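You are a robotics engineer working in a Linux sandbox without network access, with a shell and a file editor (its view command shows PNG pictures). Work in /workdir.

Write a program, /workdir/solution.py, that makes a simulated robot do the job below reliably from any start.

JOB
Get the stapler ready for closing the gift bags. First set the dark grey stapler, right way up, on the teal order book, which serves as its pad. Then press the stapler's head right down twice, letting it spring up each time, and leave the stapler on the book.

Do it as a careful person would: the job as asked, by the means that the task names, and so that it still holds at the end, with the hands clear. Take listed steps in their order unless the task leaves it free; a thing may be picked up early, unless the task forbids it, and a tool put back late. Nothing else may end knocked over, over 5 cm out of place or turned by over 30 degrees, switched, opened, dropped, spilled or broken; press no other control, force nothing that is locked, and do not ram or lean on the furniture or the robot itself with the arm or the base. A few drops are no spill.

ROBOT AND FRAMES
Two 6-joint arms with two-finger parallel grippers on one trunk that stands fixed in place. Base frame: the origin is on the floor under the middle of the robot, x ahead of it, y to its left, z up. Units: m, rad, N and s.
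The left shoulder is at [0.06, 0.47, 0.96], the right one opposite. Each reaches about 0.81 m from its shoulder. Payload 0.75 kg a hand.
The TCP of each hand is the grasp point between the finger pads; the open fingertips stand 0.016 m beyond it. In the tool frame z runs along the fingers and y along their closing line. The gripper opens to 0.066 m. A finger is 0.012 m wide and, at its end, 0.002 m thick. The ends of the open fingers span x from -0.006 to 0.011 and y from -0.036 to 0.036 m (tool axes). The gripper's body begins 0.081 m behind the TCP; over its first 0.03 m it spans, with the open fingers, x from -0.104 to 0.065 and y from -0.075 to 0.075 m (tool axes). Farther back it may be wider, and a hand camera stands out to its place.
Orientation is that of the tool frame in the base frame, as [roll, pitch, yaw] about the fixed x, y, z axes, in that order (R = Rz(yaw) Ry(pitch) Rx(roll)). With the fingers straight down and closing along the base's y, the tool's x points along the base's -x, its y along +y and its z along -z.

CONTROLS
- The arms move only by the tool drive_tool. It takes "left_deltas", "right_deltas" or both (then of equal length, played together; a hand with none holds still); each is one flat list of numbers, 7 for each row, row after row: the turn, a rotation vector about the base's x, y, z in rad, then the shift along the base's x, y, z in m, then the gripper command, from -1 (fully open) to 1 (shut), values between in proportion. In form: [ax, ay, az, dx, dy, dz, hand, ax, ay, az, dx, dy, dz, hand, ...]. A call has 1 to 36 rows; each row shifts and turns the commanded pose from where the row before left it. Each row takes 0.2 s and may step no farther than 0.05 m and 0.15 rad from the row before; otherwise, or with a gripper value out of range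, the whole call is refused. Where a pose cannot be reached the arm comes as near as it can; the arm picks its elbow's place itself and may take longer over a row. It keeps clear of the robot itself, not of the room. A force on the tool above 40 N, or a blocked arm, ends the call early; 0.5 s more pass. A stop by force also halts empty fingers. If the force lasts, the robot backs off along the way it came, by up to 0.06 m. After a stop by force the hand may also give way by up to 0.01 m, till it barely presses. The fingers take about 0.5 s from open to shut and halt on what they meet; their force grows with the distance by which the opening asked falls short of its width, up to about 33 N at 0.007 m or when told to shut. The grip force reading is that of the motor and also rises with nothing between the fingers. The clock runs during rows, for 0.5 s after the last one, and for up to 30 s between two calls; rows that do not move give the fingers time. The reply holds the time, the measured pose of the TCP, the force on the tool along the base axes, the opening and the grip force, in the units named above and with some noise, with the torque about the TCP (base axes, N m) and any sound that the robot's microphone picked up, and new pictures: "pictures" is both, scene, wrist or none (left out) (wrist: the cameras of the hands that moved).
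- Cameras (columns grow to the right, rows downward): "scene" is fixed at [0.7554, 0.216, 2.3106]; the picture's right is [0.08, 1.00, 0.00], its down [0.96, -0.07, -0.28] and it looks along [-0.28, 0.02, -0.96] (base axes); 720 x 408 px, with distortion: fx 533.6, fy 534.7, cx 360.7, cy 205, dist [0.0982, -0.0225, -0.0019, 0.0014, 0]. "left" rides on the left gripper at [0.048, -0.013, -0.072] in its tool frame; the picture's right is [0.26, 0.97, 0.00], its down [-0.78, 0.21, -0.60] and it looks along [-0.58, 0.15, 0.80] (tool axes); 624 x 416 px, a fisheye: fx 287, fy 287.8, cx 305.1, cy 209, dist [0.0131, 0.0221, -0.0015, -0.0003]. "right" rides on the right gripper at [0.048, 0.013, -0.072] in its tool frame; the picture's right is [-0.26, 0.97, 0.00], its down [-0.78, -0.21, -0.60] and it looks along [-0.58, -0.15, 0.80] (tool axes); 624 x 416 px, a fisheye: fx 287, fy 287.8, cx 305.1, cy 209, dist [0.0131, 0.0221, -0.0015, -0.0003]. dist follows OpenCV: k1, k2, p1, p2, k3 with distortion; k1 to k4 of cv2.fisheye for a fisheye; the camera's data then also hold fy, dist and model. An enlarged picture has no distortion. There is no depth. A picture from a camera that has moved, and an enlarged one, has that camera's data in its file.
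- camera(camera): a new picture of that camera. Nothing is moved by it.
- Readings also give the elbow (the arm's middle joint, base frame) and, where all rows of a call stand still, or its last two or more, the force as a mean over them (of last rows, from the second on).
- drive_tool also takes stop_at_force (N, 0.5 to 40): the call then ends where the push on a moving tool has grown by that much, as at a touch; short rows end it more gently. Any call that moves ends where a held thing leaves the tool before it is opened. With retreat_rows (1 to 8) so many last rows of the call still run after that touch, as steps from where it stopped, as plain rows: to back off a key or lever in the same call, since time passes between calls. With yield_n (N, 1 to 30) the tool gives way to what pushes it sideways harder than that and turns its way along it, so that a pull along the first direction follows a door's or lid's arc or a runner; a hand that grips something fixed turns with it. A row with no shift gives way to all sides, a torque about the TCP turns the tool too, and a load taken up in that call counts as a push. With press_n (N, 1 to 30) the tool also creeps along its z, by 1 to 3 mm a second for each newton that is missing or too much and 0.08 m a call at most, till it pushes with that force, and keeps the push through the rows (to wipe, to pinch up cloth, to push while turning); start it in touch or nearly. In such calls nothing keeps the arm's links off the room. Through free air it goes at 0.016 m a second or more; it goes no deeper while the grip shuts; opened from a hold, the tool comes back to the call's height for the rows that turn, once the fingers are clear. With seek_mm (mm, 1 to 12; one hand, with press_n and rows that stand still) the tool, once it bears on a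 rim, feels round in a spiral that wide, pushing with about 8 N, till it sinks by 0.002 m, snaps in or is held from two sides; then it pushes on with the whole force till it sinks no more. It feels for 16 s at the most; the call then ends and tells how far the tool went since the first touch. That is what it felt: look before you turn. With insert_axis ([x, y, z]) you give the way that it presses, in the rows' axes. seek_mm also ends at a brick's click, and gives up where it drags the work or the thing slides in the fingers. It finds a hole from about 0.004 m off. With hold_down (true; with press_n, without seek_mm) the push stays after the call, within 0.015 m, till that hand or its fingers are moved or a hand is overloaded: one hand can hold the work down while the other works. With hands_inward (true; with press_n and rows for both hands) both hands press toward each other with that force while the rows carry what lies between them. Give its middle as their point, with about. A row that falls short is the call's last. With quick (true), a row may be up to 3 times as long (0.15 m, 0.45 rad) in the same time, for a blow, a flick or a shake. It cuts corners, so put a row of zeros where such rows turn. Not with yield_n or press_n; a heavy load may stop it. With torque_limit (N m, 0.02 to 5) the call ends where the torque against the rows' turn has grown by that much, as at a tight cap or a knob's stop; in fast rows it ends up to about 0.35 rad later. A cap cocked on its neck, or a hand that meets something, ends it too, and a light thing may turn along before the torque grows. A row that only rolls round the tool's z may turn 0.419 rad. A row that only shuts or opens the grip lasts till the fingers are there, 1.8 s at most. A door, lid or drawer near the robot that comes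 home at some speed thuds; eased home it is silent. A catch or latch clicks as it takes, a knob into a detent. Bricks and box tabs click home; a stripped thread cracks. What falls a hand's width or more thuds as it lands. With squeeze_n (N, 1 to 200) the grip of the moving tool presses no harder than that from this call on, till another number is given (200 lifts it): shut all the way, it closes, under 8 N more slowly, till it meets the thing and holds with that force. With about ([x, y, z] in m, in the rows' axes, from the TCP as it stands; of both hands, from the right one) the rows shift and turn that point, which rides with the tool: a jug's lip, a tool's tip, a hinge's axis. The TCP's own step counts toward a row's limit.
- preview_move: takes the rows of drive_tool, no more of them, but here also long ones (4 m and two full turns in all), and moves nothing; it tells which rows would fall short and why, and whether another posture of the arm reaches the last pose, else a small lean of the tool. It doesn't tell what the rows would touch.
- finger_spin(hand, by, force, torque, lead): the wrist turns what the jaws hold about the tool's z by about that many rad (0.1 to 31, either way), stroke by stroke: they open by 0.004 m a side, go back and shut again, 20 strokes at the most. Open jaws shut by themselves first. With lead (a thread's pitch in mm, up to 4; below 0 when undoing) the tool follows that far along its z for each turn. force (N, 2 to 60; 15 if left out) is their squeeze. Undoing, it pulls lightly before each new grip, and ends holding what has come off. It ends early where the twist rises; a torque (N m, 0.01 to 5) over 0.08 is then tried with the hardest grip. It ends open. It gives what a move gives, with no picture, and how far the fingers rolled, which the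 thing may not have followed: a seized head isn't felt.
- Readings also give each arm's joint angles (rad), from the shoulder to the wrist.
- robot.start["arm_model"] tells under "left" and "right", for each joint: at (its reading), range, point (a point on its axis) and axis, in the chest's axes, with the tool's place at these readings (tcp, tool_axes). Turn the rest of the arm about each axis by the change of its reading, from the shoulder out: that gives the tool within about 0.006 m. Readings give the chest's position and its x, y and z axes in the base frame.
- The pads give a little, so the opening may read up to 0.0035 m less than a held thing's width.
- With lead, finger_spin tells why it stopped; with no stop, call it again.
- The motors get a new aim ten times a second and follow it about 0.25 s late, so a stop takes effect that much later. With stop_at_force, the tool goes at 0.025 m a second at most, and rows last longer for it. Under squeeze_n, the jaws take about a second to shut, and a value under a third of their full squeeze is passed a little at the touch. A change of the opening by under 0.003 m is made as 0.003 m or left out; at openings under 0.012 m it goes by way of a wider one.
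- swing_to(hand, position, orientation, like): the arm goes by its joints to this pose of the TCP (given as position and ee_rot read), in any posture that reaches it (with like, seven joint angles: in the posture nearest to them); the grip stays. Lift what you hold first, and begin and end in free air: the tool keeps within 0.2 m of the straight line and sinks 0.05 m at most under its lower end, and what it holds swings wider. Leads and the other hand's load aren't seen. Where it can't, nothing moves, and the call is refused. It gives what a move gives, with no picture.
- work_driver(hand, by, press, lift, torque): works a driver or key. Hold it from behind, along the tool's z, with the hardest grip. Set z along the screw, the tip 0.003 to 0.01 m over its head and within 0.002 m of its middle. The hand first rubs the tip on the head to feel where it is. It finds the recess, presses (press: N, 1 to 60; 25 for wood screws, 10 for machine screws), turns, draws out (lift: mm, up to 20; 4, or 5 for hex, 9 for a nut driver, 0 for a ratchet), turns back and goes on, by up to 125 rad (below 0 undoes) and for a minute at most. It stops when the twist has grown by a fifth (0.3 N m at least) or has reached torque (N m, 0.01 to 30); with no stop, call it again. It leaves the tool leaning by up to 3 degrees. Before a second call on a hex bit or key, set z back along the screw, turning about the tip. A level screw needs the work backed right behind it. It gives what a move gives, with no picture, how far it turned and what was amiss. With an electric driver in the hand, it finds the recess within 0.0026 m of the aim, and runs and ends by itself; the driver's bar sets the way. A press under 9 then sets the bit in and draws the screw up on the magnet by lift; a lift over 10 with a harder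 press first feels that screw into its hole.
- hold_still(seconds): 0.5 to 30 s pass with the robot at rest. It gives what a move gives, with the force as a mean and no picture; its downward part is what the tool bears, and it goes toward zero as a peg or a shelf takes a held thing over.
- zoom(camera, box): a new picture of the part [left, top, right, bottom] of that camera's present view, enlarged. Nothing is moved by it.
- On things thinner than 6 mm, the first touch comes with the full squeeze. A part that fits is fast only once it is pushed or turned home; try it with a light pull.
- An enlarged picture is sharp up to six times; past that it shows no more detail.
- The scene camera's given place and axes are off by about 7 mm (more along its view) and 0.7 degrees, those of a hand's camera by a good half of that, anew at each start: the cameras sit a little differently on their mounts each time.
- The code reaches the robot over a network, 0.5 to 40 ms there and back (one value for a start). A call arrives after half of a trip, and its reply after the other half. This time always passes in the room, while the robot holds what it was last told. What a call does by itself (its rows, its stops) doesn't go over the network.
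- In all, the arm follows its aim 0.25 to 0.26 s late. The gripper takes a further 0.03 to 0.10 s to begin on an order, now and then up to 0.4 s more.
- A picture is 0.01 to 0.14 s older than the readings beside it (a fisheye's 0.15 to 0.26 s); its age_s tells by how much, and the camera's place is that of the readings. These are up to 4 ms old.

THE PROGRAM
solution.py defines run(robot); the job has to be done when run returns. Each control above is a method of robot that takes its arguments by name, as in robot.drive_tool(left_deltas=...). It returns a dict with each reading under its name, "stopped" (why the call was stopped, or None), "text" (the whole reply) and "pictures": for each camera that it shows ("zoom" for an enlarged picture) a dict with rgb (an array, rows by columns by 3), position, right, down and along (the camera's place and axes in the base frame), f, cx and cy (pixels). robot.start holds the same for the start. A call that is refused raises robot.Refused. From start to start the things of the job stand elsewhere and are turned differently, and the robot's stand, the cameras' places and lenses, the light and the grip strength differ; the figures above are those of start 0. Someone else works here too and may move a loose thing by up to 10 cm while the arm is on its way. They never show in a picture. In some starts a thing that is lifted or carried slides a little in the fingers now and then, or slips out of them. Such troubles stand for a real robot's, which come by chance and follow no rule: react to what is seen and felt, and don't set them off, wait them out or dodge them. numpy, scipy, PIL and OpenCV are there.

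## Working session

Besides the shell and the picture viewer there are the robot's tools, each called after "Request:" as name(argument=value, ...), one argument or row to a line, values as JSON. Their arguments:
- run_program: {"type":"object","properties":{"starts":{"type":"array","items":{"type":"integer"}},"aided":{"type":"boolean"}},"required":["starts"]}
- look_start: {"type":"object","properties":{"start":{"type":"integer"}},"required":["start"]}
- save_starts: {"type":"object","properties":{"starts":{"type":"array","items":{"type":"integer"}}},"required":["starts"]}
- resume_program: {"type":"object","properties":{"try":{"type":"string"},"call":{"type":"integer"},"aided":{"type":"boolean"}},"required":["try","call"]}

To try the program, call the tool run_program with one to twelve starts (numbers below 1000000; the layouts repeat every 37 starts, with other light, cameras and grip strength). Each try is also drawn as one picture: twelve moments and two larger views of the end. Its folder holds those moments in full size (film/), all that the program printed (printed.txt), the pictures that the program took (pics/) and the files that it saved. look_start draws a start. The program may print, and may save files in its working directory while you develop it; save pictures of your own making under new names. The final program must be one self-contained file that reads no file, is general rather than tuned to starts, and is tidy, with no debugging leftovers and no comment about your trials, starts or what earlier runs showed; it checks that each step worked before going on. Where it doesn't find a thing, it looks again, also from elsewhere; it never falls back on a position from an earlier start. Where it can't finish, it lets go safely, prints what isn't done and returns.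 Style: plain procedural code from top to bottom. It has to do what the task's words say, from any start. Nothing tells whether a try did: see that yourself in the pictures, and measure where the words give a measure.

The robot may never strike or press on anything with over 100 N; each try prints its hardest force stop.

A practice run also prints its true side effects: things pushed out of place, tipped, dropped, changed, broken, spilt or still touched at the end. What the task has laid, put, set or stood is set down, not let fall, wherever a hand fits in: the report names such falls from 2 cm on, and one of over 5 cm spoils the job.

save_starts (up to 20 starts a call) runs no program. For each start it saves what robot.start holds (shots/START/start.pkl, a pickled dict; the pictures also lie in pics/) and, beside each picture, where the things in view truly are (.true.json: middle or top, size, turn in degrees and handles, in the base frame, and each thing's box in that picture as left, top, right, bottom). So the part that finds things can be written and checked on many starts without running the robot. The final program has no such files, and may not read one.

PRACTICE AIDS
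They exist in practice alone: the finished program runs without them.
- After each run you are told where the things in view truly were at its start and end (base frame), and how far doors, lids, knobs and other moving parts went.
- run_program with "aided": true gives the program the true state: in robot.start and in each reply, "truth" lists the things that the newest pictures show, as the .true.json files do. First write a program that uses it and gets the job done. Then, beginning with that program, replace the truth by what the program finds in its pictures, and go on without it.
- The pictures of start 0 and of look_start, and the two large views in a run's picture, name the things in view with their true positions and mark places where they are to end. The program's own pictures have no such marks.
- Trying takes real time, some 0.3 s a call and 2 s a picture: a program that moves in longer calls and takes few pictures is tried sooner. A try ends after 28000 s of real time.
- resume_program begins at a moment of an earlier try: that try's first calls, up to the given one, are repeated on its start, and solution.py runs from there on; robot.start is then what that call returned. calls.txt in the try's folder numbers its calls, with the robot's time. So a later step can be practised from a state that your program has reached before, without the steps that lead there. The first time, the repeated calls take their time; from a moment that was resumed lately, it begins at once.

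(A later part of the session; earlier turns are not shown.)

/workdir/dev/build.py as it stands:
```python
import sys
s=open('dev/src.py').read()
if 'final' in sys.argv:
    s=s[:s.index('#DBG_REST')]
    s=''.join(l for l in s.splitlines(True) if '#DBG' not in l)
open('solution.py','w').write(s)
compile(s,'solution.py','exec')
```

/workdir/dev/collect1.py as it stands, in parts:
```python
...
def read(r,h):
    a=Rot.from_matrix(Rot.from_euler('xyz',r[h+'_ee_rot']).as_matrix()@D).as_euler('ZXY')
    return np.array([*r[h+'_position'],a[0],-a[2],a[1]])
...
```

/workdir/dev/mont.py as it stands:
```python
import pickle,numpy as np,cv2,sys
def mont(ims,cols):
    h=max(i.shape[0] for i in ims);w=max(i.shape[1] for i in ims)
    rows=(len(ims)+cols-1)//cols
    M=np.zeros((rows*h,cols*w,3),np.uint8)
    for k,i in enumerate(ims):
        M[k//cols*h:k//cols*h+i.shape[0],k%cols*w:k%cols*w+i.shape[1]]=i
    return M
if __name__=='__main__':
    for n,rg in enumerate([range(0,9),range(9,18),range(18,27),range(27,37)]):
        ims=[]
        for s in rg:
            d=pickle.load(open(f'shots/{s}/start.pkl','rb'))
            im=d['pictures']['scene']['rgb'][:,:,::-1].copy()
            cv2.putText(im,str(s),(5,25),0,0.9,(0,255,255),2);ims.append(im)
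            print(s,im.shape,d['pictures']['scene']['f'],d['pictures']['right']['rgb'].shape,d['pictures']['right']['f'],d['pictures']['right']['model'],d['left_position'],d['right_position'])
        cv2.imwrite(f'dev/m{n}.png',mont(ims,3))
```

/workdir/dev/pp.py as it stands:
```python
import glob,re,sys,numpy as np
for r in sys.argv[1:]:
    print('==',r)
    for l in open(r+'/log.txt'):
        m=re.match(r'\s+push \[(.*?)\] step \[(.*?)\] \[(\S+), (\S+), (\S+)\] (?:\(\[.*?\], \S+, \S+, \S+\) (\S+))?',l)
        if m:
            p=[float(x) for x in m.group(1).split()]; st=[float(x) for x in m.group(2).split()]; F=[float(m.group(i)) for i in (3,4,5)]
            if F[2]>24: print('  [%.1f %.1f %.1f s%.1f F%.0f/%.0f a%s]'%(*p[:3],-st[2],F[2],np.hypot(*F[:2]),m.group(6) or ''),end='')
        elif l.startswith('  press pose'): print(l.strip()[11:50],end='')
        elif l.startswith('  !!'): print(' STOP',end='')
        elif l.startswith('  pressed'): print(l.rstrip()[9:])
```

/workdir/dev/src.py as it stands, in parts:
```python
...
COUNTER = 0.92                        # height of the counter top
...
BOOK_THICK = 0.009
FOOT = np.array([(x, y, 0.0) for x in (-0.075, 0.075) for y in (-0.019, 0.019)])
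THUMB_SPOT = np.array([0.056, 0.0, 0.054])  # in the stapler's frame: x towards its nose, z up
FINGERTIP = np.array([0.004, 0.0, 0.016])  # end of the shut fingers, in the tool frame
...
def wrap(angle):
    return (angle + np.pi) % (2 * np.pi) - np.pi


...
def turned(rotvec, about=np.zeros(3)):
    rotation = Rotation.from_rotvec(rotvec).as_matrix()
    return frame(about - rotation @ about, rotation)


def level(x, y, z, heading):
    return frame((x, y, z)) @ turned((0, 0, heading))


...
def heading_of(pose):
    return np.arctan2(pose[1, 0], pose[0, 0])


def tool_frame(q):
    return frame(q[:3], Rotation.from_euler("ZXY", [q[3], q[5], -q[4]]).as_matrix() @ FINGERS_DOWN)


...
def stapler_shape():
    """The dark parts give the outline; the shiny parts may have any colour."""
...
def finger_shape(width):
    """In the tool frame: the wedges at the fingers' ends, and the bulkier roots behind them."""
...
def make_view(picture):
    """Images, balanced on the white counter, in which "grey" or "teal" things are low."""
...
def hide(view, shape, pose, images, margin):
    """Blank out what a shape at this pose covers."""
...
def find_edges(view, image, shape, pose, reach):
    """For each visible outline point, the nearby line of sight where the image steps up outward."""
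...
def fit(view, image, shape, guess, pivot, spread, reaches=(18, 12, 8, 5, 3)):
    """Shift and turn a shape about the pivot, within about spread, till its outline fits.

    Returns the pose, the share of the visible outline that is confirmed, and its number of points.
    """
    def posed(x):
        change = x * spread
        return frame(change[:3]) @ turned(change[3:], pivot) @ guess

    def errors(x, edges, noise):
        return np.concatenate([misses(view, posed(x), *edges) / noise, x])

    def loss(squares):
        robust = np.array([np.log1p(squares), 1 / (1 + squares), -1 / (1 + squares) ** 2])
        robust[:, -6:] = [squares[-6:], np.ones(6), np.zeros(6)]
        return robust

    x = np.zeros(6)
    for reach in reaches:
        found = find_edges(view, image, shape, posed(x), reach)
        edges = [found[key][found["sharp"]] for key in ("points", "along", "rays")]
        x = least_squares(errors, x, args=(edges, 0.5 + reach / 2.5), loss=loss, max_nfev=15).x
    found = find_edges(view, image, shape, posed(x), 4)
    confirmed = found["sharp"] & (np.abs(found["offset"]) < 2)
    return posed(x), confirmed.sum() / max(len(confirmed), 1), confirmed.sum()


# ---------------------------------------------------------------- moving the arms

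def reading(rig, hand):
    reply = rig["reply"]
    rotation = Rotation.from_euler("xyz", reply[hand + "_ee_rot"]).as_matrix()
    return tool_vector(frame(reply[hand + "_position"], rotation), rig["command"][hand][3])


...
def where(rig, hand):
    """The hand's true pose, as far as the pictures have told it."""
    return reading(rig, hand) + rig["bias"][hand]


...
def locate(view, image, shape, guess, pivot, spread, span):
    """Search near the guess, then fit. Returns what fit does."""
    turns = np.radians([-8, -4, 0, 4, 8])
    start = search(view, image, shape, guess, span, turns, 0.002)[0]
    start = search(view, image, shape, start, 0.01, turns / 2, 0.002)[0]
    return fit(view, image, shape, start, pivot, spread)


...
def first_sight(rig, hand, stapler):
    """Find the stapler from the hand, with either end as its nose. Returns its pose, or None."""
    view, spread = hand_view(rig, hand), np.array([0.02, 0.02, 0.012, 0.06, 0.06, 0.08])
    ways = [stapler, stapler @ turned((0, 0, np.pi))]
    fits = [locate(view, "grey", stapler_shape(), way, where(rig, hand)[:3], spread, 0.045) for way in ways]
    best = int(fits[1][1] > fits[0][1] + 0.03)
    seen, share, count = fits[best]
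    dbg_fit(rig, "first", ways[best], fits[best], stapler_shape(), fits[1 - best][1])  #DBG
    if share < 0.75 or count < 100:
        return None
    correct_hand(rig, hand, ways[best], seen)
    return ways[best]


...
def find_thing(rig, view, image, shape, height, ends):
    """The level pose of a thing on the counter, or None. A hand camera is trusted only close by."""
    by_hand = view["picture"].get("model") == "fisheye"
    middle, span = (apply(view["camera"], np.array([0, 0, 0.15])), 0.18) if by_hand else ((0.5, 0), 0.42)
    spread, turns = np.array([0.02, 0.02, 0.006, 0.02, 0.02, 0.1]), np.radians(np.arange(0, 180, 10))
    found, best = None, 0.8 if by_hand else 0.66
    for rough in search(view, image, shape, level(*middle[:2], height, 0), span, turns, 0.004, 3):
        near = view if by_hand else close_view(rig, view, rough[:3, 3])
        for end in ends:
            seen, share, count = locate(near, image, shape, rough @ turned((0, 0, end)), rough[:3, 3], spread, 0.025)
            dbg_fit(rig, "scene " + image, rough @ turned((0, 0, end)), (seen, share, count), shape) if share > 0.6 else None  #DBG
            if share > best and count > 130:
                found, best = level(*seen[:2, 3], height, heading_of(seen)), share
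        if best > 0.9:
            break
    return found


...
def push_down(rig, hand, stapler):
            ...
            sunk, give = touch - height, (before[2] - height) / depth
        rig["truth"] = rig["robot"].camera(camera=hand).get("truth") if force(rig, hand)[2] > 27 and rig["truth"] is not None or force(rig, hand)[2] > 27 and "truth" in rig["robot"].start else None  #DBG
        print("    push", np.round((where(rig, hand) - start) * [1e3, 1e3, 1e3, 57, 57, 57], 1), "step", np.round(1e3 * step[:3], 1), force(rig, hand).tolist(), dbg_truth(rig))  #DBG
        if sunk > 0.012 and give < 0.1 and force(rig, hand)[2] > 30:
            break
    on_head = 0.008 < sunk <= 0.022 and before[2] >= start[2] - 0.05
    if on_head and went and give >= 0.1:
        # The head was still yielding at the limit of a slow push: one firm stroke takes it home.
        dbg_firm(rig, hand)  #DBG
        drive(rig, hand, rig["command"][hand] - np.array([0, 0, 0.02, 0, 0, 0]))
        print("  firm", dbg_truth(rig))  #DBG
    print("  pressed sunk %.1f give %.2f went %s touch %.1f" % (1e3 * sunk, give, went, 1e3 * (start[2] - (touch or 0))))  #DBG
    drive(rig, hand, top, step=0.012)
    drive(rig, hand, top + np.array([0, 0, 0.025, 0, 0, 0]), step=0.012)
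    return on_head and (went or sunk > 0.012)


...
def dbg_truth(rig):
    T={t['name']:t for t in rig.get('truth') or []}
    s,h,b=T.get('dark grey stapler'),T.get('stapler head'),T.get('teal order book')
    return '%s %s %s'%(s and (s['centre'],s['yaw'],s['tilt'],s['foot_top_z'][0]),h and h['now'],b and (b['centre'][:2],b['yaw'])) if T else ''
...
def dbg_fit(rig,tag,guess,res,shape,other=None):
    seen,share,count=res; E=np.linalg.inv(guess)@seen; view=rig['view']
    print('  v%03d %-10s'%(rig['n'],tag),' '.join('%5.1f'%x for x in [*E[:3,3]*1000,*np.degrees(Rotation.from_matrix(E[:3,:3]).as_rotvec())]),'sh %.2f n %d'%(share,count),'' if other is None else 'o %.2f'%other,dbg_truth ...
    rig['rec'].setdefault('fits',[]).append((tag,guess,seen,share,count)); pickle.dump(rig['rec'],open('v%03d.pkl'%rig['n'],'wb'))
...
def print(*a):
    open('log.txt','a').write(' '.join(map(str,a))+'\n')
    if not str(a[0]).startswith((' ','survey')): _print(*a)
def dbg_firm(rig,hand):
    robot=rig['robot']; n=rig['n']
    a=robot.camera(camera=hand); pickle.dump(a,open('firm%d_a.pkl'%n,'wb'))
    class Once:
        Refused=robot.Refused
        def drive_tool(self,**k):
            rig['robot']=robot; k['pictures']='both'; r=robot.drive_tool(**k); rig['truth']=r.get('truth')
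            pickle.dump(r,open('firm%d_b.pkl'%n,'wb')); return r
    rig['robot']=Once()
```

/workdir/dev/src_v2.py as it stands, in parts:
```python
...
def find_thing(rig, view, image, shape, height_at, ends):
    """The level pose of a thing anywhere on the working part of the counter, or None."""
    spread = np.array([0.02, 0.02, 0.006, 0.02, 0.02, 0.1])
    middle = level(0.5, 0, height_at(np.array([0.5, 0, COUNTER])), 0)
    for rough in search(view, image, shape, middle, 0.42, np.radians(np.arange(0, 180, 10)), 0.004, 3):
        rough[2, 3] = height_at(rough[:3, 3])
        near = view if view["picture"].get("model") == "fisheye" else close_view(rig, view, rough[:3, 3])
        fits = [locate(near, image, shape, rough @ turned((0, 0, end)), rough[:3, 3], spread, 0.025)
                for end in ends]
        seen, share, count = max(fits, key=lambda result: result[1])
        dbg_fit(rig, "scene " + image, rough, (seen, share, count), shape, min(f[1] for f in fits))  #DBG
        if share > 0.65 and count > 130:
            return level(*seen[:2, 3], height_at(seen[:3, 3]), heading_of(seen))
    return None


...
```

```bash
cd /workdir && python3 dev/pp.py runs/017_*; grep firm runs/017_start72/log.txt; ls runs/017_start72/firm*; python3 - <<'E'
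import pickle,glob,cv2,numpy as np
ims=[]
for f in sorted(glob.glob('/workdir/runs/017_start72/firm*')):
    r=pickle.load(open(f,'rb')); p=r['pictures']['right']; print(f[-12:],r.get('time'),p.get('age_s'),r.get('right_position'),[t.get('now') for t in r['truth'] if t['name']=='stapler head'])
    ims.append(p['rgb'][:,:,::-1])
cv2.imwrite('/workdir/dev/v.png',np.vstack([np.hstack(ims[i:i+2]) for i in range(0,len(ims),2)]))
E
```

```text
== runs/017_start72
right [109.   3.  -9.] 0.55043040547510  [1.5 -1.3 -22.9 s7.0 F27/12 a4.5]  [1.7 -2.2 -26.1 s7.0 F30/13 a6.0]  [2.1 -2.2 -28.7 s5.6 F32/15 a7.1]  [1.9 -2.3 -29.1 s2.2 F34/16 a7.4] STOP sunk 14.5 give 0.18 went True touch 14.6
right [109.   7.  -8.] 0.54842063155255  [1.5 -1.1 -24.8 s7.0 F26/12 a]  [1.7 -2.0 -28.4 s7.0 F30/14 a5.9]  [2.2 -1.7 -30.2 s4.7 F32/14 a6.6]  [2.2 -1.8 -31.2 s3.2 F32/18 a7.2] STOP sunk 14.2 give 0.31 went True touch 17.0
  firm ([0.415, -0.074, 0.946], 19.0, 0, 0.929) 1.6 ([0.415, -0.082], 21.0)
  firm ([0.416, -0.074, 0.946], 19.0, 0, 0.929) 1.9 ([0.415, -0.082], 21.0)
runs/017_start72/firm15_a.pkl
runs/017_start72/firm15_b.pkl
runs/017_start72/firm16_a.pkl
runs/017_start72/firm16_b.pkl
firm15_a.pkl None 0.177 None [7.4]
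firm15_b.pkl 79.2 0.18 [0.4344, -0.1275, 0.9969] [1.6]
firm16_a.pkl None 0.194 None [7.2]
firm16_b.pkl 98.0 0.184 [0.4353, -0.1308, 0.996] [1.9]
```

View /workdir/dev/v.png

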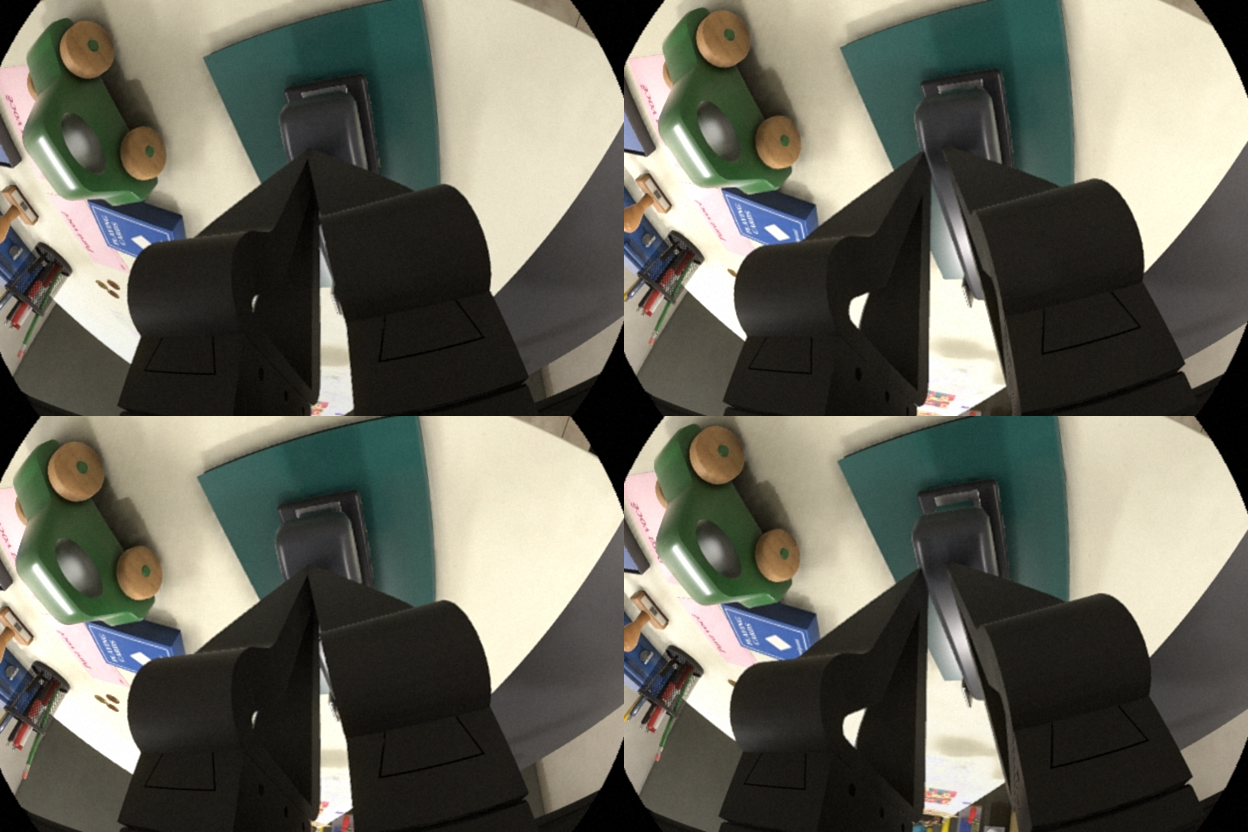

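```bash
cd /workdir && cat > dev/nose.py <<'E'
import sys,glob,pickle,numpy as np
sys.path.insert(0,'dev')
import src
from src import *
import builtins; print=builtins.print
from multiprocessing import Pool
def one(f):
    d=pickle.load(open(f,'rb'))
    if d['tag']!='zoom' or not d['truth']: return None
    fs=[x for x in d.get('fits',[]) if x[0]=='scene grey' and x[3]>0.8]
    T={t['name']:t for t in d['truth']}
    if not fs or 'dark grey stapler' not in T: return None
    g=fs[0][1].copy(); g[2,3]=COUNTER+BOOK_THICK/2; hd=np.radians(T['dark grey stapler']['yaw']-90)
    if abs(wrap(heading_of(g)-hd))>1.6: g=g@turned((0,0,np.pi))
    v=make_view(d['picture']); out=[]
    for e in (0,np.pi):
        seen,sh,n=locate(v,'grey',stapler_shape(),g@turned((0,0,e)),g[:3,3],np.array([0.02,0.02,0.006,0.02,0.02,0.1]),0.025)
        E=find_edges(v,'grey',stapler_shape(),seen,4)
        out+=[sh,np.mean(np.where(E['sharp'],np.minimum(np.abs(E['offset']),3),3))]
    return f,out,T['dark grey stapler']['centre'][2],v['picture']['f']
if __name__=='__main__':
    fs=sorted(glob.glob('runs/00[789]*/v*.pkl')+glob.glob('runs/01*/v*.pkl'))
    with Pool() as p: R=[r for r in p.map(one,fs) if r]
    print(len(R))
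    R.sort(key=lambda r:r[1][0]-r[1][2])
    for f,o,z,ff in R[:14]: print(f[5:-4],'right %.2f %.2f wrong %.2f %.2f'%tuple(o),z)
    print('by residual'); R.sort(key=lambda r:r[1][3]/r[1][1])
    for f,o,z,ff in R[:8]: print(f[5:-4],'right %.2f %.2f wrong %.2f %.2f'%tuple(o),z)
E
python3 dev/nose.py
```

```text
115
011_start26/v033 right 1.00 0.27 wrong 1.00 0.25 0.946
011_start26/v023 right 1.00 0.26 wrong 0.99 0.28 0.946
008_start8/v003 right 1.00 0.16 wrong 0.99 0.38 0.937
012_start52/v003 right 1.00 0.29 wrong 0.99 0.41 0.937
008_start6/v022 right 1.00 0.25 wrong 0.99 0.39 0.946
012_start54/v003 right 1.00 0.12 wrong 0.99 0.46 0.937
015_start47/v023 right 0.99 0.28 wrong 0.97 0.39 0.946
012_start68/v024 right 1.00 0.27 wrong 0.98 0.72 0.946
015_start47/v030 right 0.99 0.33 wrong 0.97 0.36 0.946
007_start33/v013 right 0.99 0.28 wrong 0.97 0.64 0.946
008_start1/v009 right 0.99 0.29 wrong 0.96 0.47 0.937
012_start43/v041 right 1.00 0.31 wrong 0.97 0.69 0.946
012_start43/v048 right 1.00 0.31 wrong 0.97 0.69 0.946
008_start33/v013 right 1.00 0.27 wrong 0.97 0.64 0.946
by residual
011_start26/v033 right 1.00 0.27 wrong 1.00 0.25 0.946
011_start26/v023 right 1.00 0.26 wrong 0.99 0.28 0.946
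015_start47/v030 right 0.99 0.33 wrong 0.97 0.36 0.946
015_start41/v012 right 1.00 0.36 wrong 0.95 0.49 0.946
015_start41/v019 right 1.00 0.34 wrong 0.96 0.46 0.946
012_start52/v003 right 1.00 0.29 wrong 0.99 0.41 0.937
015_start47/v023 right 0.99 0.28 wrong 0.97 0.39 0.946
008_start6/v022 right 1.00 0.25 wrong 0.99 0.39 0.946
```

```bash
cd /workdir && cat > dev/nose2.py <<'E'
import sys,glob,pickle,numpy as np
sys.path.insert(0,'dev')
import src
from src import *
import builtins; print=builtins.print
from multiprocessing import Pool
def one(f):
    d=pickle.load(open(f,'rb'))
    fs=[x for x in d.get('fits',[]) if x[0]=='first' and x[3]>0.75]
    if not fs: return None
    T={t['name']:t for t in d['truth'] or []}
    if 'dark grey stapler' not in T: return None
    g=fs[0][1].copy(); hd=np.radians(T['dark grey stapler']['yaw']-90); wrong=abs(wrap(heading_of(g)-hd))>1.6
    if wrong: g=g@turned((0,0,np.pi))
    v=make_view(d['picture']); v['camera']=d['camera']; tool=tool_frame(d['where'])
    hide(v,finger_shape(d['reply'][d['tag']+'_grip_width']),tool,('grey','teal'),4); out=[]
    for e in (0,np.pi):
        seen,sh,n=locate(v,'grey',stapler_shape(),g@turned((0,0,e)),d['where'][:3],np.array([0.02,0.02,0.012,0.06,0.06,0.08]),0.045)
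        E=find_edges(v,'grey',stapler_shape(),seen,4); D=seen@np.linalg.inv(g@turned((0,0,e)))
        out+=[sh,np.mean(np.where(E['sharp'],np.minimum(np.abs(E['offset']),3),3)),np.degrees(np.arccos(min(1,seen[2,2])))]
    return f,out,T['dark grey stapler']['centre'][2],wrong
if __name__=='__main__':
    fs=sorted(glob.glob('runs/00[8]*/v*.pkl')+glob.glob('runs/01*/v*.pkl'))
    with Pool() as p: R=[r for r in p.map(one,fs) if r]
    print(len(R),'chosen wrong:',[r[0] for r in R if r[3]])
    R.sort(key=lambda r:r[1][0]-r[1][3])
    for f,o,z,ff in R[:14]: print(f[5:-4],'right %.2f %.2f t%.0f wrong %.2f %.2f t%.0f'%tuple(o),z)
    print('by residual'); R.sort(key=lambda r:r[1][4]-r[1][1])
    for f,o,z,ff in R[:10]: print(f[5:-4],'right %.2f %.2f t%.0f wrong %.2f %.2f t%.0f'%tuple(o),z)
E
python3 dev/nose2.py
```

```text
96 chosen wrong: ['runs/016_start69/v024.pkl']
016_start69/v024 right 0.93 0.52 t6 wrong 0.98 0.58 t6 0.946
011_start26/v024 right 0.97 0.53 t4 wrong 0.98 0.58 t11 0.946
016_start69/v029 right 0.98 0.34 t6 wrong 0.99 0.57 t5 0.946
013_start44/v012 right 0.98 0.30 t5 wrong 0.98 0.60 t2 0.937
016_start58/v024 right 0.97 0.67 t8 wrong 0.95 0.83 t8 0.946
008_start34/v014 right 1.00 0.19 t3 wrong 0.96 0.68 t9 0.946
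012_start69/v024 right 0.96 0.42 t6 wrong 0.92 0.86 t10 0.946
012_start68/v004 right 0.98 0.39 t4 wrong 0.95 0.54 t11 0.937
012_start42/v014 right 1.00 0.19 t4 wrong 0.96 0.61 t10 0.937
013_start39/v022 right 0.93 0.44 t3 wrong 0.88 0.73 t20 0.946
016_start69/v014 right 1.00 0.19 t3 wrong 0.94 0.48 t9 0.937
011_start9/v025 right 0.94 0.40 t2 wrong 0.86 0.77 t2 0.946
008_start1/v020 right 0.95 0.59 t4 wrong 0.87 0.96 t23 0.946
015_start72/v019 right 0.98 0.42 t5 wrong 0.90 0.75 t20 0.946
by residual
011_start26/v024 right 0.97 0.53 t4 wrong 0.98 0.58 t11 0.946
016_start69/v024 right 0.93 0.52 t6 wrong 0.98 0.58 t6 0.946
012_start68/v004 right 0.98 0.39 t4 wrong 0.95 0.54 t11 0.937
016_start58/v024 right 0.97 0.67 t8 wrong 0.95 0.83 t8 0.946
016_start69/v029 right 0.98 0.34 t6 wrong 0.99 0.57 t5 0.946
016_start69/v025 right 1.00 0.33 t6 wrong 0.89 0.60 t9 0.946
013_start39/v022 right 0.93 0.44 t3 wrong 0.88 0.73 t20 0.946
016_start69/v014 right 1.00 0.19 t3 wrong 0.94 0.48 t9 0.937
014_start40/v019 right 1.00 0.24 t3 wrong 0.91 0.55 t4 0.946
013_start44/v012 right 0.98 0.30 t5 wrong 0.98 0.60 t2 0.937
```

```bash
cd /workdir && python3 - <<'E'
s=open('dev/src.py').read()
s=s.replace('''        dbg_firm(rig, hand)  #DBG
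''','').replace('''        print("  firm", dbg_truth(rig))  #DBG
''','')
s=s[:s.index('def dbg_firm(')]
s=s.replace('THUMB_SPOT = np.array([0.056, 0.0, 0.054])','THUMB_SPOT = np.array([0.058, 0.0, 0.054])')
s=s.replace('np.array([0, 0, 0.02, 0, 0, 0]))\n    print("  pressed','np.array([0, 0, 0.024, 0, 0, 0]))\n    print("  pressed')
s=s.replace('''    return posed(x), confirmed.sum() / max(len(confirmed), 1), confirmed.sum()

''','''    return posed(x), confirmed.sum() / max(len(confirmed), 1), confirmed.sum()


def misfit(view, image, shape, pose):
    """The mean distance in pixels from a shape's outline to the image's edges, 3 at the most."""
    found = find_edges(view, image, shape, pose, 4)
    distances = np.where(found["sharp"], np.minimum(np.abs(found["offset"]), 3), 3)
    return np.append(distances, 3).mean()

''')
old=s[s.index('    fits = [locate(view, "grey", stapler_shape(), way,'):s.index('    seen, share, count = fits[best]')]
new='''    fits = [locate(view, "grey", stapler_shape(), way, where(rig, hand)[:3], spread, 0.045) for way in ways]
    expected, reversed_ = (misfit(view, "grey", stapler_shape(), result[0]) for result in fits)
    best = int(reversed_ < expected - 0.03)
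'''
s=s.replace(old,new)
s=s.replace('stapler_shape(), fits[1 - best][1])  #DBG','stapler_shape(), fits[best][1] - abs(expected - reversed_) / 5)  #DBG')
old=s[s.index('        for end in ends:\n'):s.index('        if best > 0.9:')]
new='''        fits = [locate(near, image, shape, rough @ turned((0, 0, end)), rough[:3, 3], spread, 0.025)
                for end in ends]
        seen, share, count = min(fits, key=lambda result: misfit(near, image, shape, result[0]))
        dbg_fit(rig, "scene " + image, rough, (seen, share, count), shape)  #DBG
        if share > best and count > 130:
            found, best = level(*seen[:2, 3], height, heading_of(seen)), share
'''
s=s.replace(old,new)
s=s.replace('expected, reversed_ =','as_expected, end_for_end =').replace('int(reversed_ < expected - 0.03)','int(end_for_end < as_expected - 0.03)').replace('abs(expected - reversed_)','abs(as_expected - end_for_end)')
open('dev/src.py','w').write(s)
E
python3 dev/build.py; grep -n "0.024, 0, 0, 0" dev/src.py
```

```text
825:        drive(rig, hand, rig["command"][hand] - np.array([0, 0, 0.024, 0, 0, 0]))
```

Request:
run_program(
  starts=[37,38,46,48,49,50,51,55,56,57],
  aided=true,
)

```text
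start 37: the program ran to its end; ended at 207 s after 207 calls; force stops 1, the hardest at 40 N; side effects: none; picture: runs/018_start37/film.png
truly, at the start (base frame, m): dark grey stapler middle [0.5, 0.118, 0.937], turned -32.0 degrees; teal order book middle [0.414, -0.122, 0.924], turned -67.0 degrees; stapler head middle [0.498, 0.115, 0.952], turned to -0.0 degrees (shut 0.0, open 8.0); toy car middle [0.63, -0.17, 0.951], turned -70.0 degrees; pack of cards middle [0.64, -0.05, 0.929], turned -98.0 degrees
truly, at the end (base frame, m): dark grey stapler middle [0.413, -0.119, 0.946], turned -67.0 degrees; teal order book middle [0.414, -0.121, 0.924], turned -67.0 degrees; stapler head middle [0.41, -0.121, 0.961], turned to -0.0 degrees (shut 0.0, open 8.0); wrapping paper sheet middle [0.625, 0.562, 0.921], its own corners [[0.375, 0.864, 0.92], [0.396, 0.244, 0.92], [0.875, 0.26, 0.92], [0.855, 0.88, 0.921]], 100% lying open
truly, parts that move: stapler head turns from 0 (shut) to 8 (open) degrees: -0 at the start, -0 to 8 on the way, -0 at the end; top counter unit drawer slides from 0 (shut) to 455 (open) mm: 0 at the start, 0 to 0 on the way, 0 at the end
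The stapler slipped from the fingers; looking for it.
Done: the stapler stands on the book and its head was pressed twice.

start 38: the program ran to its end; ended at 115 s after 112 calls; force stops 0; side effects: none; picture: runs/018_start38/film.png
truly, at the start (base frame, m): dark grey stapler middle [0.447, 0.094, 0.937], turned 116.0 degrees; teal order book middle [0.497, -0.095, 0.924], turned 68.0 degrees; stapler head middle [0.451, 0.096, 0.952], turned to -0.0 degrees (shut 0.0, open 8.0)
truly, at the end (base frame, m): dark grey stapler middle [0.498, -0.095, 0.946], turned 67.0 degrees; teal order book middle [0.497, -0.095, 0.924], turned 68.0 degrees; stapler head middle [0.502, -0.097, 0.961], turned to -0.0 degrees (shut 0.0, open 8.0)
truly, parts that move: stapler head turns from 0 (shut) to 8 (open) degrees: -0 at the start, -0 to 8 on the way, -0 at the end; top counter unit drawer slides from 0 (shut) to 455 (open) mm: 0 at the start, 0 to 0 on the way, 0 at the end
Done: the stapler stands on the book and its head was pressed twice.

start 46: the program ran to its end; ended at 212 s after 221 calls; force stops 4, the hardest at 42 N; side effects: none; picture: runs/018_start46/film.png
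truly, at the start (base frame, m): dark grey stapler middle [0.483, 0.162, 0.937], turned 61.0 degrees; teal order book middle [0.513, -0.061, 0.924], turned -80.0 degrees; stapler head middle [0.486, 0.16, 0.952], turned to -0.0 degrees (shut 0.0, open 8.0); toy car middle [0.68, -0.17, 0.951], turned -70.0 degrees; pack of cards middle [0.69, -0.05, 0.929], turned -98.0 degrees
truly, at the end (base frame, m): dark grey stapler middle [0.519, -0.065, 0.946], turned -77.0 degrees; teal order book middle [0.519, -0.065, 0.924], turned -77.0 degrees; stapler head middle [0.515, -0.066, 0.961], turned to -0.0 degrees (shut 0.0, open 8.0)
truly, parts that move: stapler head turns from 0 (shut) to 8 (open) degrees: -0 at the start, -0 to 7.2 on the way, -0 at the end; top counter unit drawer slides from 0 (shut) to 455 (open) mm: 0 at the start, 0 to 0 on the way, 0 at the end
The stapler could not be taken where it had been seen; looking again.
Done: the stapler stands on the book and its head was pressed twice.

start 48: the program ran to its end; ended at 229 s after 213 calls; force stops 0; side effects: none; picture: runs/018_start48/film.png
truly, at the start (base frame, m): dark grey stapler middle [0.466, 0.151, 0.937], turned 28.0 degrees; teal order book middle [0.473, -0.044, 0.924], turned -24.0 degrees; stapler head middle [0.468, 0.148, 0.952], turned to -0.0 degrees (shut 0.0, open 8.0); toy car middle [0.63, -0.07, 0.951], turned -70.0 degrees; pack of cards middle [0.64, 0.05, 0.929], turned -98.0 degrees
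truly, at the end (base frame, m): dark grey stapler middle [0.476, -0.046, 0.946], turned -24.0 degrees; teal order book middle [0.473, -0.044, 0.924], turned -24.0 degrees; stapler head middle [0.475, -0.05, 0.961], turned to -0.0 degrees (shut 0.0, open 8.0); wrapping paper sheet middle [0.625, 0.662, 0.921], its own corners [[0.375, 0.964, 0.92], [0.396, 0.344, 0.92], [0.875, 0.36, 0.92], [0.855, 0.98, 0.921]], 100% lying open
truly, parts that move: stapler head turns from 0 (shut) to 8 (open) degrees: -0 at the start, -0 to -0 on the way, -0 at the end; top counter unit drawer slides from 0 (shut) to 455 (open) mm: 0 at the start, 0 to 0 on the way, 0 at the end
The stapler slipped from the fingers; looking for it.
The stapler slipped from the fingers; looking for it.
The stapler could not be taken where it had been seen; looking again.
Not done: the head was pressed right down 0 of 2 times.

start 49: the program ran to its end; ended at 108 s after 111 calls; force stops 0; side effects: none; picture: runs/018_start49/film.png
truly, at the start (base frame, m): dark grey stapler middle [0.618, 0.209, 0.937], turned 94.0 degrees; teal order book middle [0.402, -0.029, 0.924], turned -16.0 degrees; stapler head middle [0.622, 0.209, 0.952], turned to -0.0 degrees (shut 0.0, open 8.0); toy car middle [0.63, -0.17, 0.951], turned -70.0 degrees; pack of cards middle [0.64, -0.05, 0.929], turned -98.0 degrees
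truly, at the end (base frame, m): dark grey stapler middle [0.401, -0.024, 0.946], turned -16.0 degrees; teal order book middle [0.402, -0.029, 0.924], turned -16.0 degrees; stapler head middle [0.399, -0.028, 0.961], turned to -0.0 degrees (shut 0.0, open 8.0); wrapping paper sheet middle [0.625, 0.562, 0.921], its own corners [[0.375, 0.864, 0.92], [0.396, 0.244, 0.92], [0.875, 0.26, 0.92], [0.855, 0.88, 0.921]], 100% lying open; wrapping paper sheet middle [0.635, 0.594, 0.921], its own corners [[0.383, 0.895, 0.92], [0.407, 0.276, 0.925], [0.887, 0.294, 0.92], [0.863, 0.913, 0.921]], 100% lying open
truly, parts that move: stapler head turns from 0 (shut) to 8 (open) degrees: -0 at the start, -0 to 8 on the way, -0 at the end; top counter unit drawer slides from 0 (shut) to 455 (open) mm: 0 at the start, 0 to 0 on the way, 0 at the end
Done: the stapler stands on the book and its head was pressed twice.

start 50: the program ran to its end; ended at 164 s after 168 calls; force stops 0; side effects: none; picture: runs/018_start50/film.png
truly, at the start (base frame, m): dark grey stapler middle [0.417, 0.112, 0.937], turned -48.0 degrees; teal order book middle [0.396, -0.052, 0.924], turned 103.0 degrees; stapler head middle [0.414, 0.109, 0.952], turned to -0.0 degrees (shut 0.0, open 8.0); toy car middle [0.58, -0.12, 0.951], turned -70.0 degrees; pack of cards middle [0.59, 0.0, 0.929], turned -98.0 degrees
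truly, at the end (base frame, m): dark grey stapler middle [0.392, -0.055, 0.946], turned -76.0 degrees; teal order book middle [0.396, -0.052, 0.924], turned 103.0 degrees; stapler head middle [0.389, -0.056, 0.961], turned to -0.0 degrees (shut 0.0, open 8.0); wrapping paper sheet middle [0.575, 0.612, 0.921], its own corners [[0.325, 0.914, 0.92], [0.346, 0.294, 0.92], [0.825, 0.31, 0.92], [0.805, 0.93, 0.921]], 100% lying open; wrapping paper sheet middle [0.585, 0.644, 0.921], its own corners [[0.333, 0.945, 0.92], [0.357, 0.326, 0.925], [0.837, 0.344, 0.92], [0.813, 0.963, 0.921]], 100% lying open; folded wrapping sheet middle [0.573, 0.76, 0.923], its own corners [[0.332, 0.788, 0.922], [0.33, 0.843, 0.921], [0.81, 0.857, 0.922], [0.812, 0.801, 0.922]], 47% lying open; wrapping paper sheet middle [0.609, 0.708, 0.92], its own corners [[0.422, 1.046, 0.923], [0.322, 0.449, 0.92], [0.796, 0.37, 0.92], [0.896, 0.967, 0.92]], 100% lying open
truly, parts that move: stapler head turns from 0 (shut) to 8 (open) degrees: -0 at the start, -0 to 8 on the way, -0 at the end
The stapler could not be taken where it had been seen; looking again.
Done: the stapler stands on the book and its head was pressed twice.

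start 51: the program ran to its end; ended at 195 s after 200 calls; force stops 0; side effects: none; picture: runs/018_start51/film.png
truly, at the start (base frame, m): dark grey stapler middle [0.477, 0.087, 0.937], turned 108.0 degrees; teal order book middle [0.412, -0.135, 0.924], turned -151.0 degrees; stapler head middle [0.481, 0.088, 0.952], turned to -0.0 degrees (shut 0.0, open 8.0); toy car middle [0.63, -0.17, 0.951], turned -70.0 degrees; pack of cards middle [0.64, -0.05, 0.929], turned -98.0 degrees
truly, at the end (base frame, m): dark grey stapler middle [0.403, -0.132, 0.946], turned -147.0 degrees; teal order book middle [0.412, -0.135, 0.924], turned -151.0 degrees; stapler head middle [0.401, -0.129, 0.961], turned to -0.0 degrees (shut 0.0, open 8.0); wrapping paper sheet middle [0.625, 0.562, 0.921], its own corners [[0.375, 0.864, 0.92], [0.396, 0.244, 0.92], [0.875, 0.26, 0.92], [0.855, 0.88, 0.921]], 100% lying open; wrapping paper sheet middle [0.635, 0.594, 0.921], its own corners [[0.383, 0.895, 0.92], [0.407, 0.276, 0.925], [0.886, 0.294, 0.92], [0.863, 0.913, 0.921]], 100% lying open
truly, parts that move: stapler head turns from 0 (shut) to 8 (open) degrees: -0 at the start, -0 to 8 on the way, -0 at the end; top counter unit drawer slides from 0 (shut) to 455 (open) mm: 0 at the start, 0 to 0 on the way, 0 at the end
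The stapler could not be taken where it had been seen; looking again.
The stapler slipped from the fingers; looking for it.
Done: the stapler stands on the book and its head was pressed twice.

start 55: the program ran to its end; ended at 155 s after 158 calls; force stops 0; side effects: none; picture: runs/018_start55/film.png
truly, at the start (base frame, m): dark grey stapler middle [0.387, 0.164, 0.937], turned 148.0 degrees; teal order book middle [0.375, -0.121, 0.924], turned -178.0 degrees; stapler head middle [0.389, 0.167, 0.952], turned to -0.0 degrees (shut 0.0, open 8.0); toy car middle [0.58, -0.17, 0.951], turned -70.0 degrees; pack of cards middle [0.59, -0.05, 0.929], turned -98.0 degrees
truly, at the end (base frame, m): dark grey stapler middle [0.378, -0.123, 0.946], turned -178.0 degrees; teal order book middle [0.375, -0.121, 0.924], turned -178.0 degrees; stapler head middle [0.378, -0.119, 0.961], turned to -0.0 degrees (shut 0.0, open 8.0); wrapping paper sheet middle [0.575, 0.562, 0.921], its own corners [[0.325, 0.864, 0.92], [0.346, 0.244, 0.92], [0.825, 0.26, 0.92], [0.805, 0.88, 0.921]], 100% lying open; wrapping paper sheet middle [0.556, 0.663, 0.92], its own corners [[0.354, 0.949, 0.92], [0.283, 0.444, 0.923], [0.758, 0.377, 0.92], [0.829, 0.882, 0.92]], 100% lying open; wrapping paper sheet middle [0.585, 0.594, 0.921], its own corners [[0.333, 0.895, 0.92], [0.357, 0.276, 0.925], [0.836, 0.294, 0.92], [0.813, 0.913, 0.921]], 100% lying open; folded wrapping sheet middle [0.573, 0.71, 0.923], its own corners [[0.332, 0.738, 0.922], [0.33, 0.793, 0.921], [0.81, 0.807, 0.922], [0.812, 0.751, 0.922]], 47% lying open; wrapping paper sheet middle [0.609, 0.658, 0.92], its own corners [[0.422, 0.996, 0.923], [0.322, 0.399, 0.92], [0.796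, 0.32, 0.92], [0.895, 0.917, 0.92]], 100% lying open
truly, parts that move: stapler head turns from 0 (shut) to 8 (open) degrees: -0 at the start, -0 to 8 on the way, -0 at the end
Done: the stapler stands on the book and its head was pressed twice.

start 56: the program ran to its end; ended at 161 s after 167 calls; force stops 0; side effects: none; picture: runs/018_start56/film.png
truly, at the start (base frame, m): dark grey stapler middle [0.549, 0.134, 0.937], turned 168.0 degrees; teal order book middle [0.381, -0.01, 0.924], turned -52.0 degrees; stapler head middle [0.55, 0.138, 0.952], turned to -0.0 degrees (shut 0.0, open 8.0); toy car middle [0.58, -0.12, 0.951], turned -70.0 degrees; pack of cards middle [0.59, 0.0, 0.929], turned -98.0 degrees
truly, at the end (base frame, m): dark grey stapler middle [0.386, -0.008, 0.946], turned 128.0 degrees; teal order book middle [0.381, -0.01, 0.924], turned -52.0 degrees; stapler head middle [0.389, -0.006, 0.961], turned to -0.0 degrees (shut 0.0, open 8.0); wrapping paper sheet middle [0.575, 0.612, 0.921], its own corners [[0.325, 0.914, 0.92], [0.346, 0.294, 0.92], [0.825, 0.31, 0.92], [0.805, 0.93, 0.921]], 100% lying open; wrapping paper sheet middle [0.585, 0.644, 0.921], its own corners [[0.333, 0.945, 0.92], [0.357, 0.326, 0.925], [0.836, 0.344, 0.92], [0.813, 0.963, 0.921]], 100% lying open; wrapping paper sheet middle [0.556, 0.713, 0.92], its own corners [[0.354, 0.999, 0.92], [0.283, 0.494, 0.923], [0.758, 0.427, 0.92], [0.829, 0.932, 0.92]], 100% lying open; folded wrapping sheet middle [0.573, 0.76, 0.923], its own corners [[0.332, 0.788, 0.922], [0.33, 0.843, 0.921], [0.81, 0.857, 0.922], [0.812, 0.801, 0.922]], 47% lying open; wrapping paper sheet middle [0.609, 0.708, 0.92], its own corners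 [[0.422, 1.046, 0.923], [0.322, 0.449, 0.92], [0.796, 0.37, 0.92], [0.895, 0.967, 0.92]], 100% lying open
truly, parts that move: stapler head turns from 0 (shut) to 8 (open) degrees: -0 at the start, -0 to 8 on the way, -0 at the end; cash box catch turns from 0 (shut) to 90 (open) degrees: 0 at the start, 0 to 0 on the way, 0 at the end
Done: the stapler stands on the book and its head was pressed twice.

start 57: the program ran to its end; ended at 147 s after 156 calls; force stops 0; side effects: none; picture: runs/018_start57/film.png
truly, at the start (base frame, m): dark grey stapler middle [0.374, 0.203, 0.937], turned -145.0 degrees; teal order book middle [0.446, -0.034, 0.924], turned 109.0 degrees; stapler head middle [0.372, 0.206, 0.952], turned to -0.0 degrees (shut 0.0, open 8.0); toy car middle [0.63, -0.12, 0.951], turned -70.0 degrees; pack of cards middle [0.64, 0.0, 0.929], turned -98.0 degrees
truly, at the end (base frame, m): dark grey stapler middle [0.445, -0.038, 0.946], turned -71.0 degrees; teal order book middle [0.446, -0.034, 0.924], turned 109.0 degrees; stapler head middle [0.442, -0.039, 0.961], turned to -0.0 degrees (shut 0.0, open 8.0); wrapping paper sheet middle [0.625, 0.612, 0.921], its own corners [[0.375, 0.914, 0.92], [0.396, 0.294, 0.92], [0.875, 0.31, 0.92], [0.855, 0.93, 0.921]], 100% lying open; wrapping paper sheet middle [0.635, 0.644, 0.921], its own corners [[0.383, 0.945, 0.92], [0.407, 0.326, 0.925], [0.887, 0.344, 0.92], [0.863, 0.963, 0.921]], 100% lying open; wrapping paper sheet middle [0.606, 0.713, 0.92], its own corners [[0.404, 0.999, 0.92], [0.333, 0.494, 0.923], [0.808, 0.427, 0.92], [0.88, 0.932, 0.92]], 100% lying open
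truly, parts that move: stapler head turns from 0 (shut) to 8 (open) degrees: -0 at the start, -0 to 8 on the way, -0 at the end; top counter unit drawer slides from 0 (shut) to 455 (open) mm: 0 at the start, 0 to 0 on the way, 0 at the end
Done: the stapler stands on the book and its head was pressed twice.
```

```bash
cd /workdir && python3 dev/sm.py runs/018_* | cut -c1-1500; python3 dev/pp.py runs/018_start46
```

```text
== 018_start37
   M-189.3 | G[-122. 21. 2.] 0.583 | !! 31.7 ['stopped in row 3 (left hand): the held thing left the tool; the commanded pose is now the measured one'] stopped in row 3 (left hand): the | The stapler slipped from the fin |   slipped ([0.444, 0.077, 0.937], -24.0, 0, 0.92) -0.0 ([0.414, -0.122], -67.0) 0.0 | M-180.8 | G[-114. 19. -0.] 0.558 | pl[('2', '0.92')]0.0285 | M-172.2 | v025 again 5,-1,-8,2,2,0 sh0.73 n107   | v026 again 9,3,-5,2,4,-0 sh0.77 n102   | v027 again 12,5,-4,-0,2,-0 sh0.77 n79   | G[74. 28. -0.] 0.540 | v030 held 2,-0,-1,-2,2,-0 sh0.98 n82  ('7', '0.954') | pl[('6', '0.929')]0.0285 | M16.0 | v035 first -22,14,-1,8,18,2 sh0.84 n198 0.82  | !! 137.7  F | M15.9 | v040 first 15,-14,1,-4,-4,1 sh0.83 n168 0.82  | P 16.4 give 0.00 touch 15.9 ang 8.0 | P 16.8 give 0.00 touch 14.8 ang 8.0 | M19.3
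== 018_start38
   M-174.0 | v007 again 1,0,-0,-0,-1,0 sh0.73 n120   | G[26. 42. 0.] 0.584 | v008 held 1,0,6,0,-2,-2 sh0.27 n28  ('3', '0.949') | v009 held -0,0,-3,0,1,-1 sh0.70 n57  ('1', '0.947') | pl[('1', '0.929')]0.0285 | M17.4 | P 14.1 give 0.02 touch 10.2 ang 8.0 | P 14.1 give 0.05 touch 10.6 ang 8.0 | M18.6
== 018_start46
   M-234.3 | G[-29. 11. 0.] 0.513 | v009 held 2,0,-0,-0,0,-0 sh0.99 n130  ('5', '0.947') | pl[('0', '0.92')]0.0267 | v012 scene grey 2,-2,5,3,16,178 sh0.68 n156   | v013 scene grey 54,-9,4,3,12,169 sh0.60 n137   | v014 scene grey 6,-4,2,0,0,-0 sh0.46 n99   | M-173.6 | v016 first 22,-11,18,-3,-8,-3 sh0.81 n167 0.79  | v017 again -6,-0,-6,3,-1,-0 sh0.76 n106   | v018 again -0,1,-10,0,1,-1 sh0.58 n94   | v019 again -0,2,-2,0,0,-1 sh0.52 n68   | G[78. 38. 0.] 0.583 | !! 73.5 [ F | v020 held 3,2,-8,0,-4,-0 sh0.77 n66  ('1', '0.954') | !! 75.9 [ F | v021 held -1,-0,0,-0,3,0 sh0.90 n93  ('7', '0.952') | pl[('0', '0.929')]0.0285 | M1.8 | v026 first -8,-5,12,-7,7,2 sh0.58 n120 0.53  | The stapler could not be taken w | M1.9 | G[ 7. 28. -0.] 0.556 | pl[('1', '0.929')]0.0282 | M18.7 | !! 176.1  F | P 14.7 give 0.35 touch 9.7 ang 6.9 | !! 199.4  F | P 13.3 give 0.20 touch 14.5 ang 7.2 | M19.8
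== 018_start48
   M-141.7 | G[-62. 10. 0.] 0.520 | !! 29.8 ['stopped in row 3 (left hand): the held thing left the tool; the commanded pose is now the measured one'] stopped in row 3 (left hand): the | The stapler slipped from the fin |   slipped ([0.373, 0.047, 0.937], 3.0, 0, 0.92) -0.0 ([0.473, -0.044], -24.0) 0.0 | M-131.3 | G[93. 27. 1.] 0.562 | !! 57.7 ['stopped in row 2 (right hand): the held thing left the tool; the commanded pose is now the measured one'] stopped in row 2 (right hand): t | The stapler slipped from the fin |   slipped ([0.374, 0.047, 0.937], 4.0, 0, 0.92) -0.0 ([0.473, -0.044], -24.0) 0.0 | M-130.8 | v023 again -0,7,1,0,0,-6 sh0.27 n32   | The stapler could not be taken w | M-114.1 | G[-90. 9. -0.] 0.516 | pl[('0', '0.92')]0.0284 | M-134.4 | G[90. 35. 1.] 0.530 | pl[('0', '0.929')]0.0281 | M19.0 | v047 first 10,9,6,-12,-10,3 sh0.67 n159 0.66  | M19.0 | v051 first 10,8,6,-12,-10,3 sh0.68 n162 0.67  | M19.0 | v055 first 10,9,6,-11,-10,3 sh0.72 n171 0.70  | M19.0 | v059 first 10,9,5,-11,-10,3 sh0.69 n165 0.68  | M19.0 | v063 first 10,9,6,-12,-10,3 sh0.68 n163 0.68  | M19.0 | v067 first 9,9,5,-12,-10,3 sh0.71 n168 0.69  | M19.0 | v071 first 10,9,5,-11,-10,3 sh0.69 n165 0.68  | M19.0 | Not done: the head was pressed r
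== 018_start49
   M-231.6 | v007 again 4,0,1,0,-0,-0 sh0.71 n110   | G[ 4. 35. -0.] 0.545 | v009 held 1,0,0,1,-0,-0 sh0.69 n69  ('0', '0.948') | pl[('0', '0.929')]0.0284 | M16.9 | P 17.1 give 0.02 touch 13.6 ang 8.0 | P 14.0 give 0.03 touch 18.6 ang 8.0 | M19.4
== 018_start50
   M-157.2 | v005 again -2,-6,5,-1,0,0 sh0.21 n42   | The stapler could not be taken w | M-203.7 | v009 first 3,8,-4,1,0,3 sh0.90 n131 0.90  | G[44. -0. 0.] 0.538 | pl[('2', '0.92')]0.0282 | M-146.8 | G[43. 35. -1.] 0.551 | pl[('1', '0.929')]0.0282 | M18.4 | P 14.9 give 0.00 touch 18.9 ang 8.0 | P 14.5 give 0.00 touch 17.4 ang 8.0 | M15.4
== 018_start51
   M-192.2 | v005 again -0,-0,-0,0,0,-1 sh0.06 n12   | The stapler could not be taken w | M-147.3 | G[15. -0. 0.] 0.538 | v014 held 0,2,-0,1,-0,-1 sh0.60 n25  ('0', '0.92') | !! 43.3 ['stopped in row 1 (left hand): the held thing left the tool; the commanded pose is now the measured one'] stopped in row 1 (left hand): the | The stapler slipped from the fin |   slipped ([0.411, 0.102, 0.937], 105.0, 0, 0.92) -0.0 ([0.412, -0.135], -151.0) 0.0 | M-149.4 | G[14. -0. -0.] 0.537 | pl[('0', '0.92')]0.0283 | M-158.9 | v031 again -10,1,-5,-1,0,-1 sh1.00 n157   | G[60. 34. -0.] 0.560 | v036 held -2,0,2,-1,-0,-1 sh0.52 n47  ('4', '0.957') | pl[('1', '0.929')]0.0281 | M12.8 | P 13.4 give 0.00 touch 13.7 ang 8.0 | P 14.0 give 0.03 touch 17.7 ang 8.0 | M12.4
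== 018_start55
   M-264.6 | G[-122. -0. 1.] 0.495 | pl[('0', '0.92')]0.0267 | M-181.5 | G[59. 28. 1.] 0.552 | pl[('1', '0.929')]0.0281 | M17.5 | P 11.1 give 0.00 touch 25.8 ang 8.0 | P 16.1 give 0.04 touch 21.1 ang 8.0 | M17.9
== 018_start56
   M-195.1 | G[-102. 31. 2.] 0.584 | v009 held -5,2,1,-1,7,0 sh0.26 n9  ('1', '0.953') | pl[('0', '0.92')]0.0283 | M-122.5 | G[61. 35. 0.] 0.562 | pl[('0', '0.929')]0.0283 | M16.3 | P 15.1 give 0.00 touch 13.8 ang 8.0 | P 14.1 give 0.04 touch 12.7 ang 8.0 | M16.2
== 018_start57
   M-274.2 | G[-55. -1. 0.] 0.460 | pl[('3', '0.92')]0.0283 | M-140.3 | G[45. 35. 0.] 0.582 | pl[('2', '0.929')]0.0282 | M19.3 | P 13.4 give 0.00 touch 16.7 ang 8.0 | P 13.5 give 0.00 touch 17.1 ang 8.0 | M16.6
== runs/018_start46
 STOP STOPright [13. 19.  4.] 0.5538540911258498  [0.0 -0.3 -16.4 s7.0 F24/16 a]  [-0.2 -0.3 -18.6 s7.0 F27/14 a]  [-0.5 -0.4 -20.8 s7.0 F29/14 a5.2]  [-0.6 -0.2 -22.8 s5.8 F32/14 a6.1]  [-0.9 0.1 -23.7 s3.0 F32/17 a6.5]  [-0.9 -0.1 -24.4 s2.0 F32/19 a6.9] STOP sunk 14.7 give 0.35 went True touch 9.7
right [13. 17.  8.] 0.5528316708720677  [-0.2 0.1 -21.8 s7.0 F27/13 a]  [-0.4 0.1 -24.3 s7.0 F28/13 a5.4]  [0.1 1.0 -26.4 s7.0 F32/14 a6.5]  [0.0 0.7 -27.4 s2.9 F33/17 a7.0]  [-0.1 0.6 -27.8 s2.0 F33/20 a7.2] STOP sunk 13.3 give 0.20 went True touch 14.5
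```

```bash
cd /workdir && python3 dev/ov.py 3 018_start48 47 018_start37 35 40 25 27 018_start46 12 16 26 19; grep -A8 "v035 first" runs/018_start37/log.txt | cut -c1-170
```

```text
  v035 first      -21.5  14.3  -1.2   7.5  18.1   1.8 sh 0.84 n 198 o 0.82 
  !! 137.7 ['stopped in row 12 (right hand): the force on the tool passed its limit at 40 N (the readings are from after the stop); the commanded pose is now the measured
  v036 first       43.9 -36.4  21.1 -18.7  -4.3  -1.4 sh 0.84 n 158 o 0.76 
  v038 scene grey   0.7   2.1   4.0   0.5   0.8 -177.4 sh 1.00 n 243  
  v039 scene teal   0.5   1.6   2.3  -2.7  -1.5   3.3 sh 0.99 n 388  
survey margin 15.9 ([0.417, -0.118, 0.946], -67.0, 0, 0.929) -0.0 ([0.414, -0.122], -67.0) 151.0
  v040 first       15.3 -14.4   1.1  -4.2  -3.6   1.4 sh 0.83 n 168 o 0.82 
  v041 again        0.1   0.2   1.5  -2.1   0.9  -0.8 sh 0.99 n 199  
  v041 book 16     -0.5  -4.0   0.3   1.0  -2.9  -1.1 sh 1.00 n 323  
```

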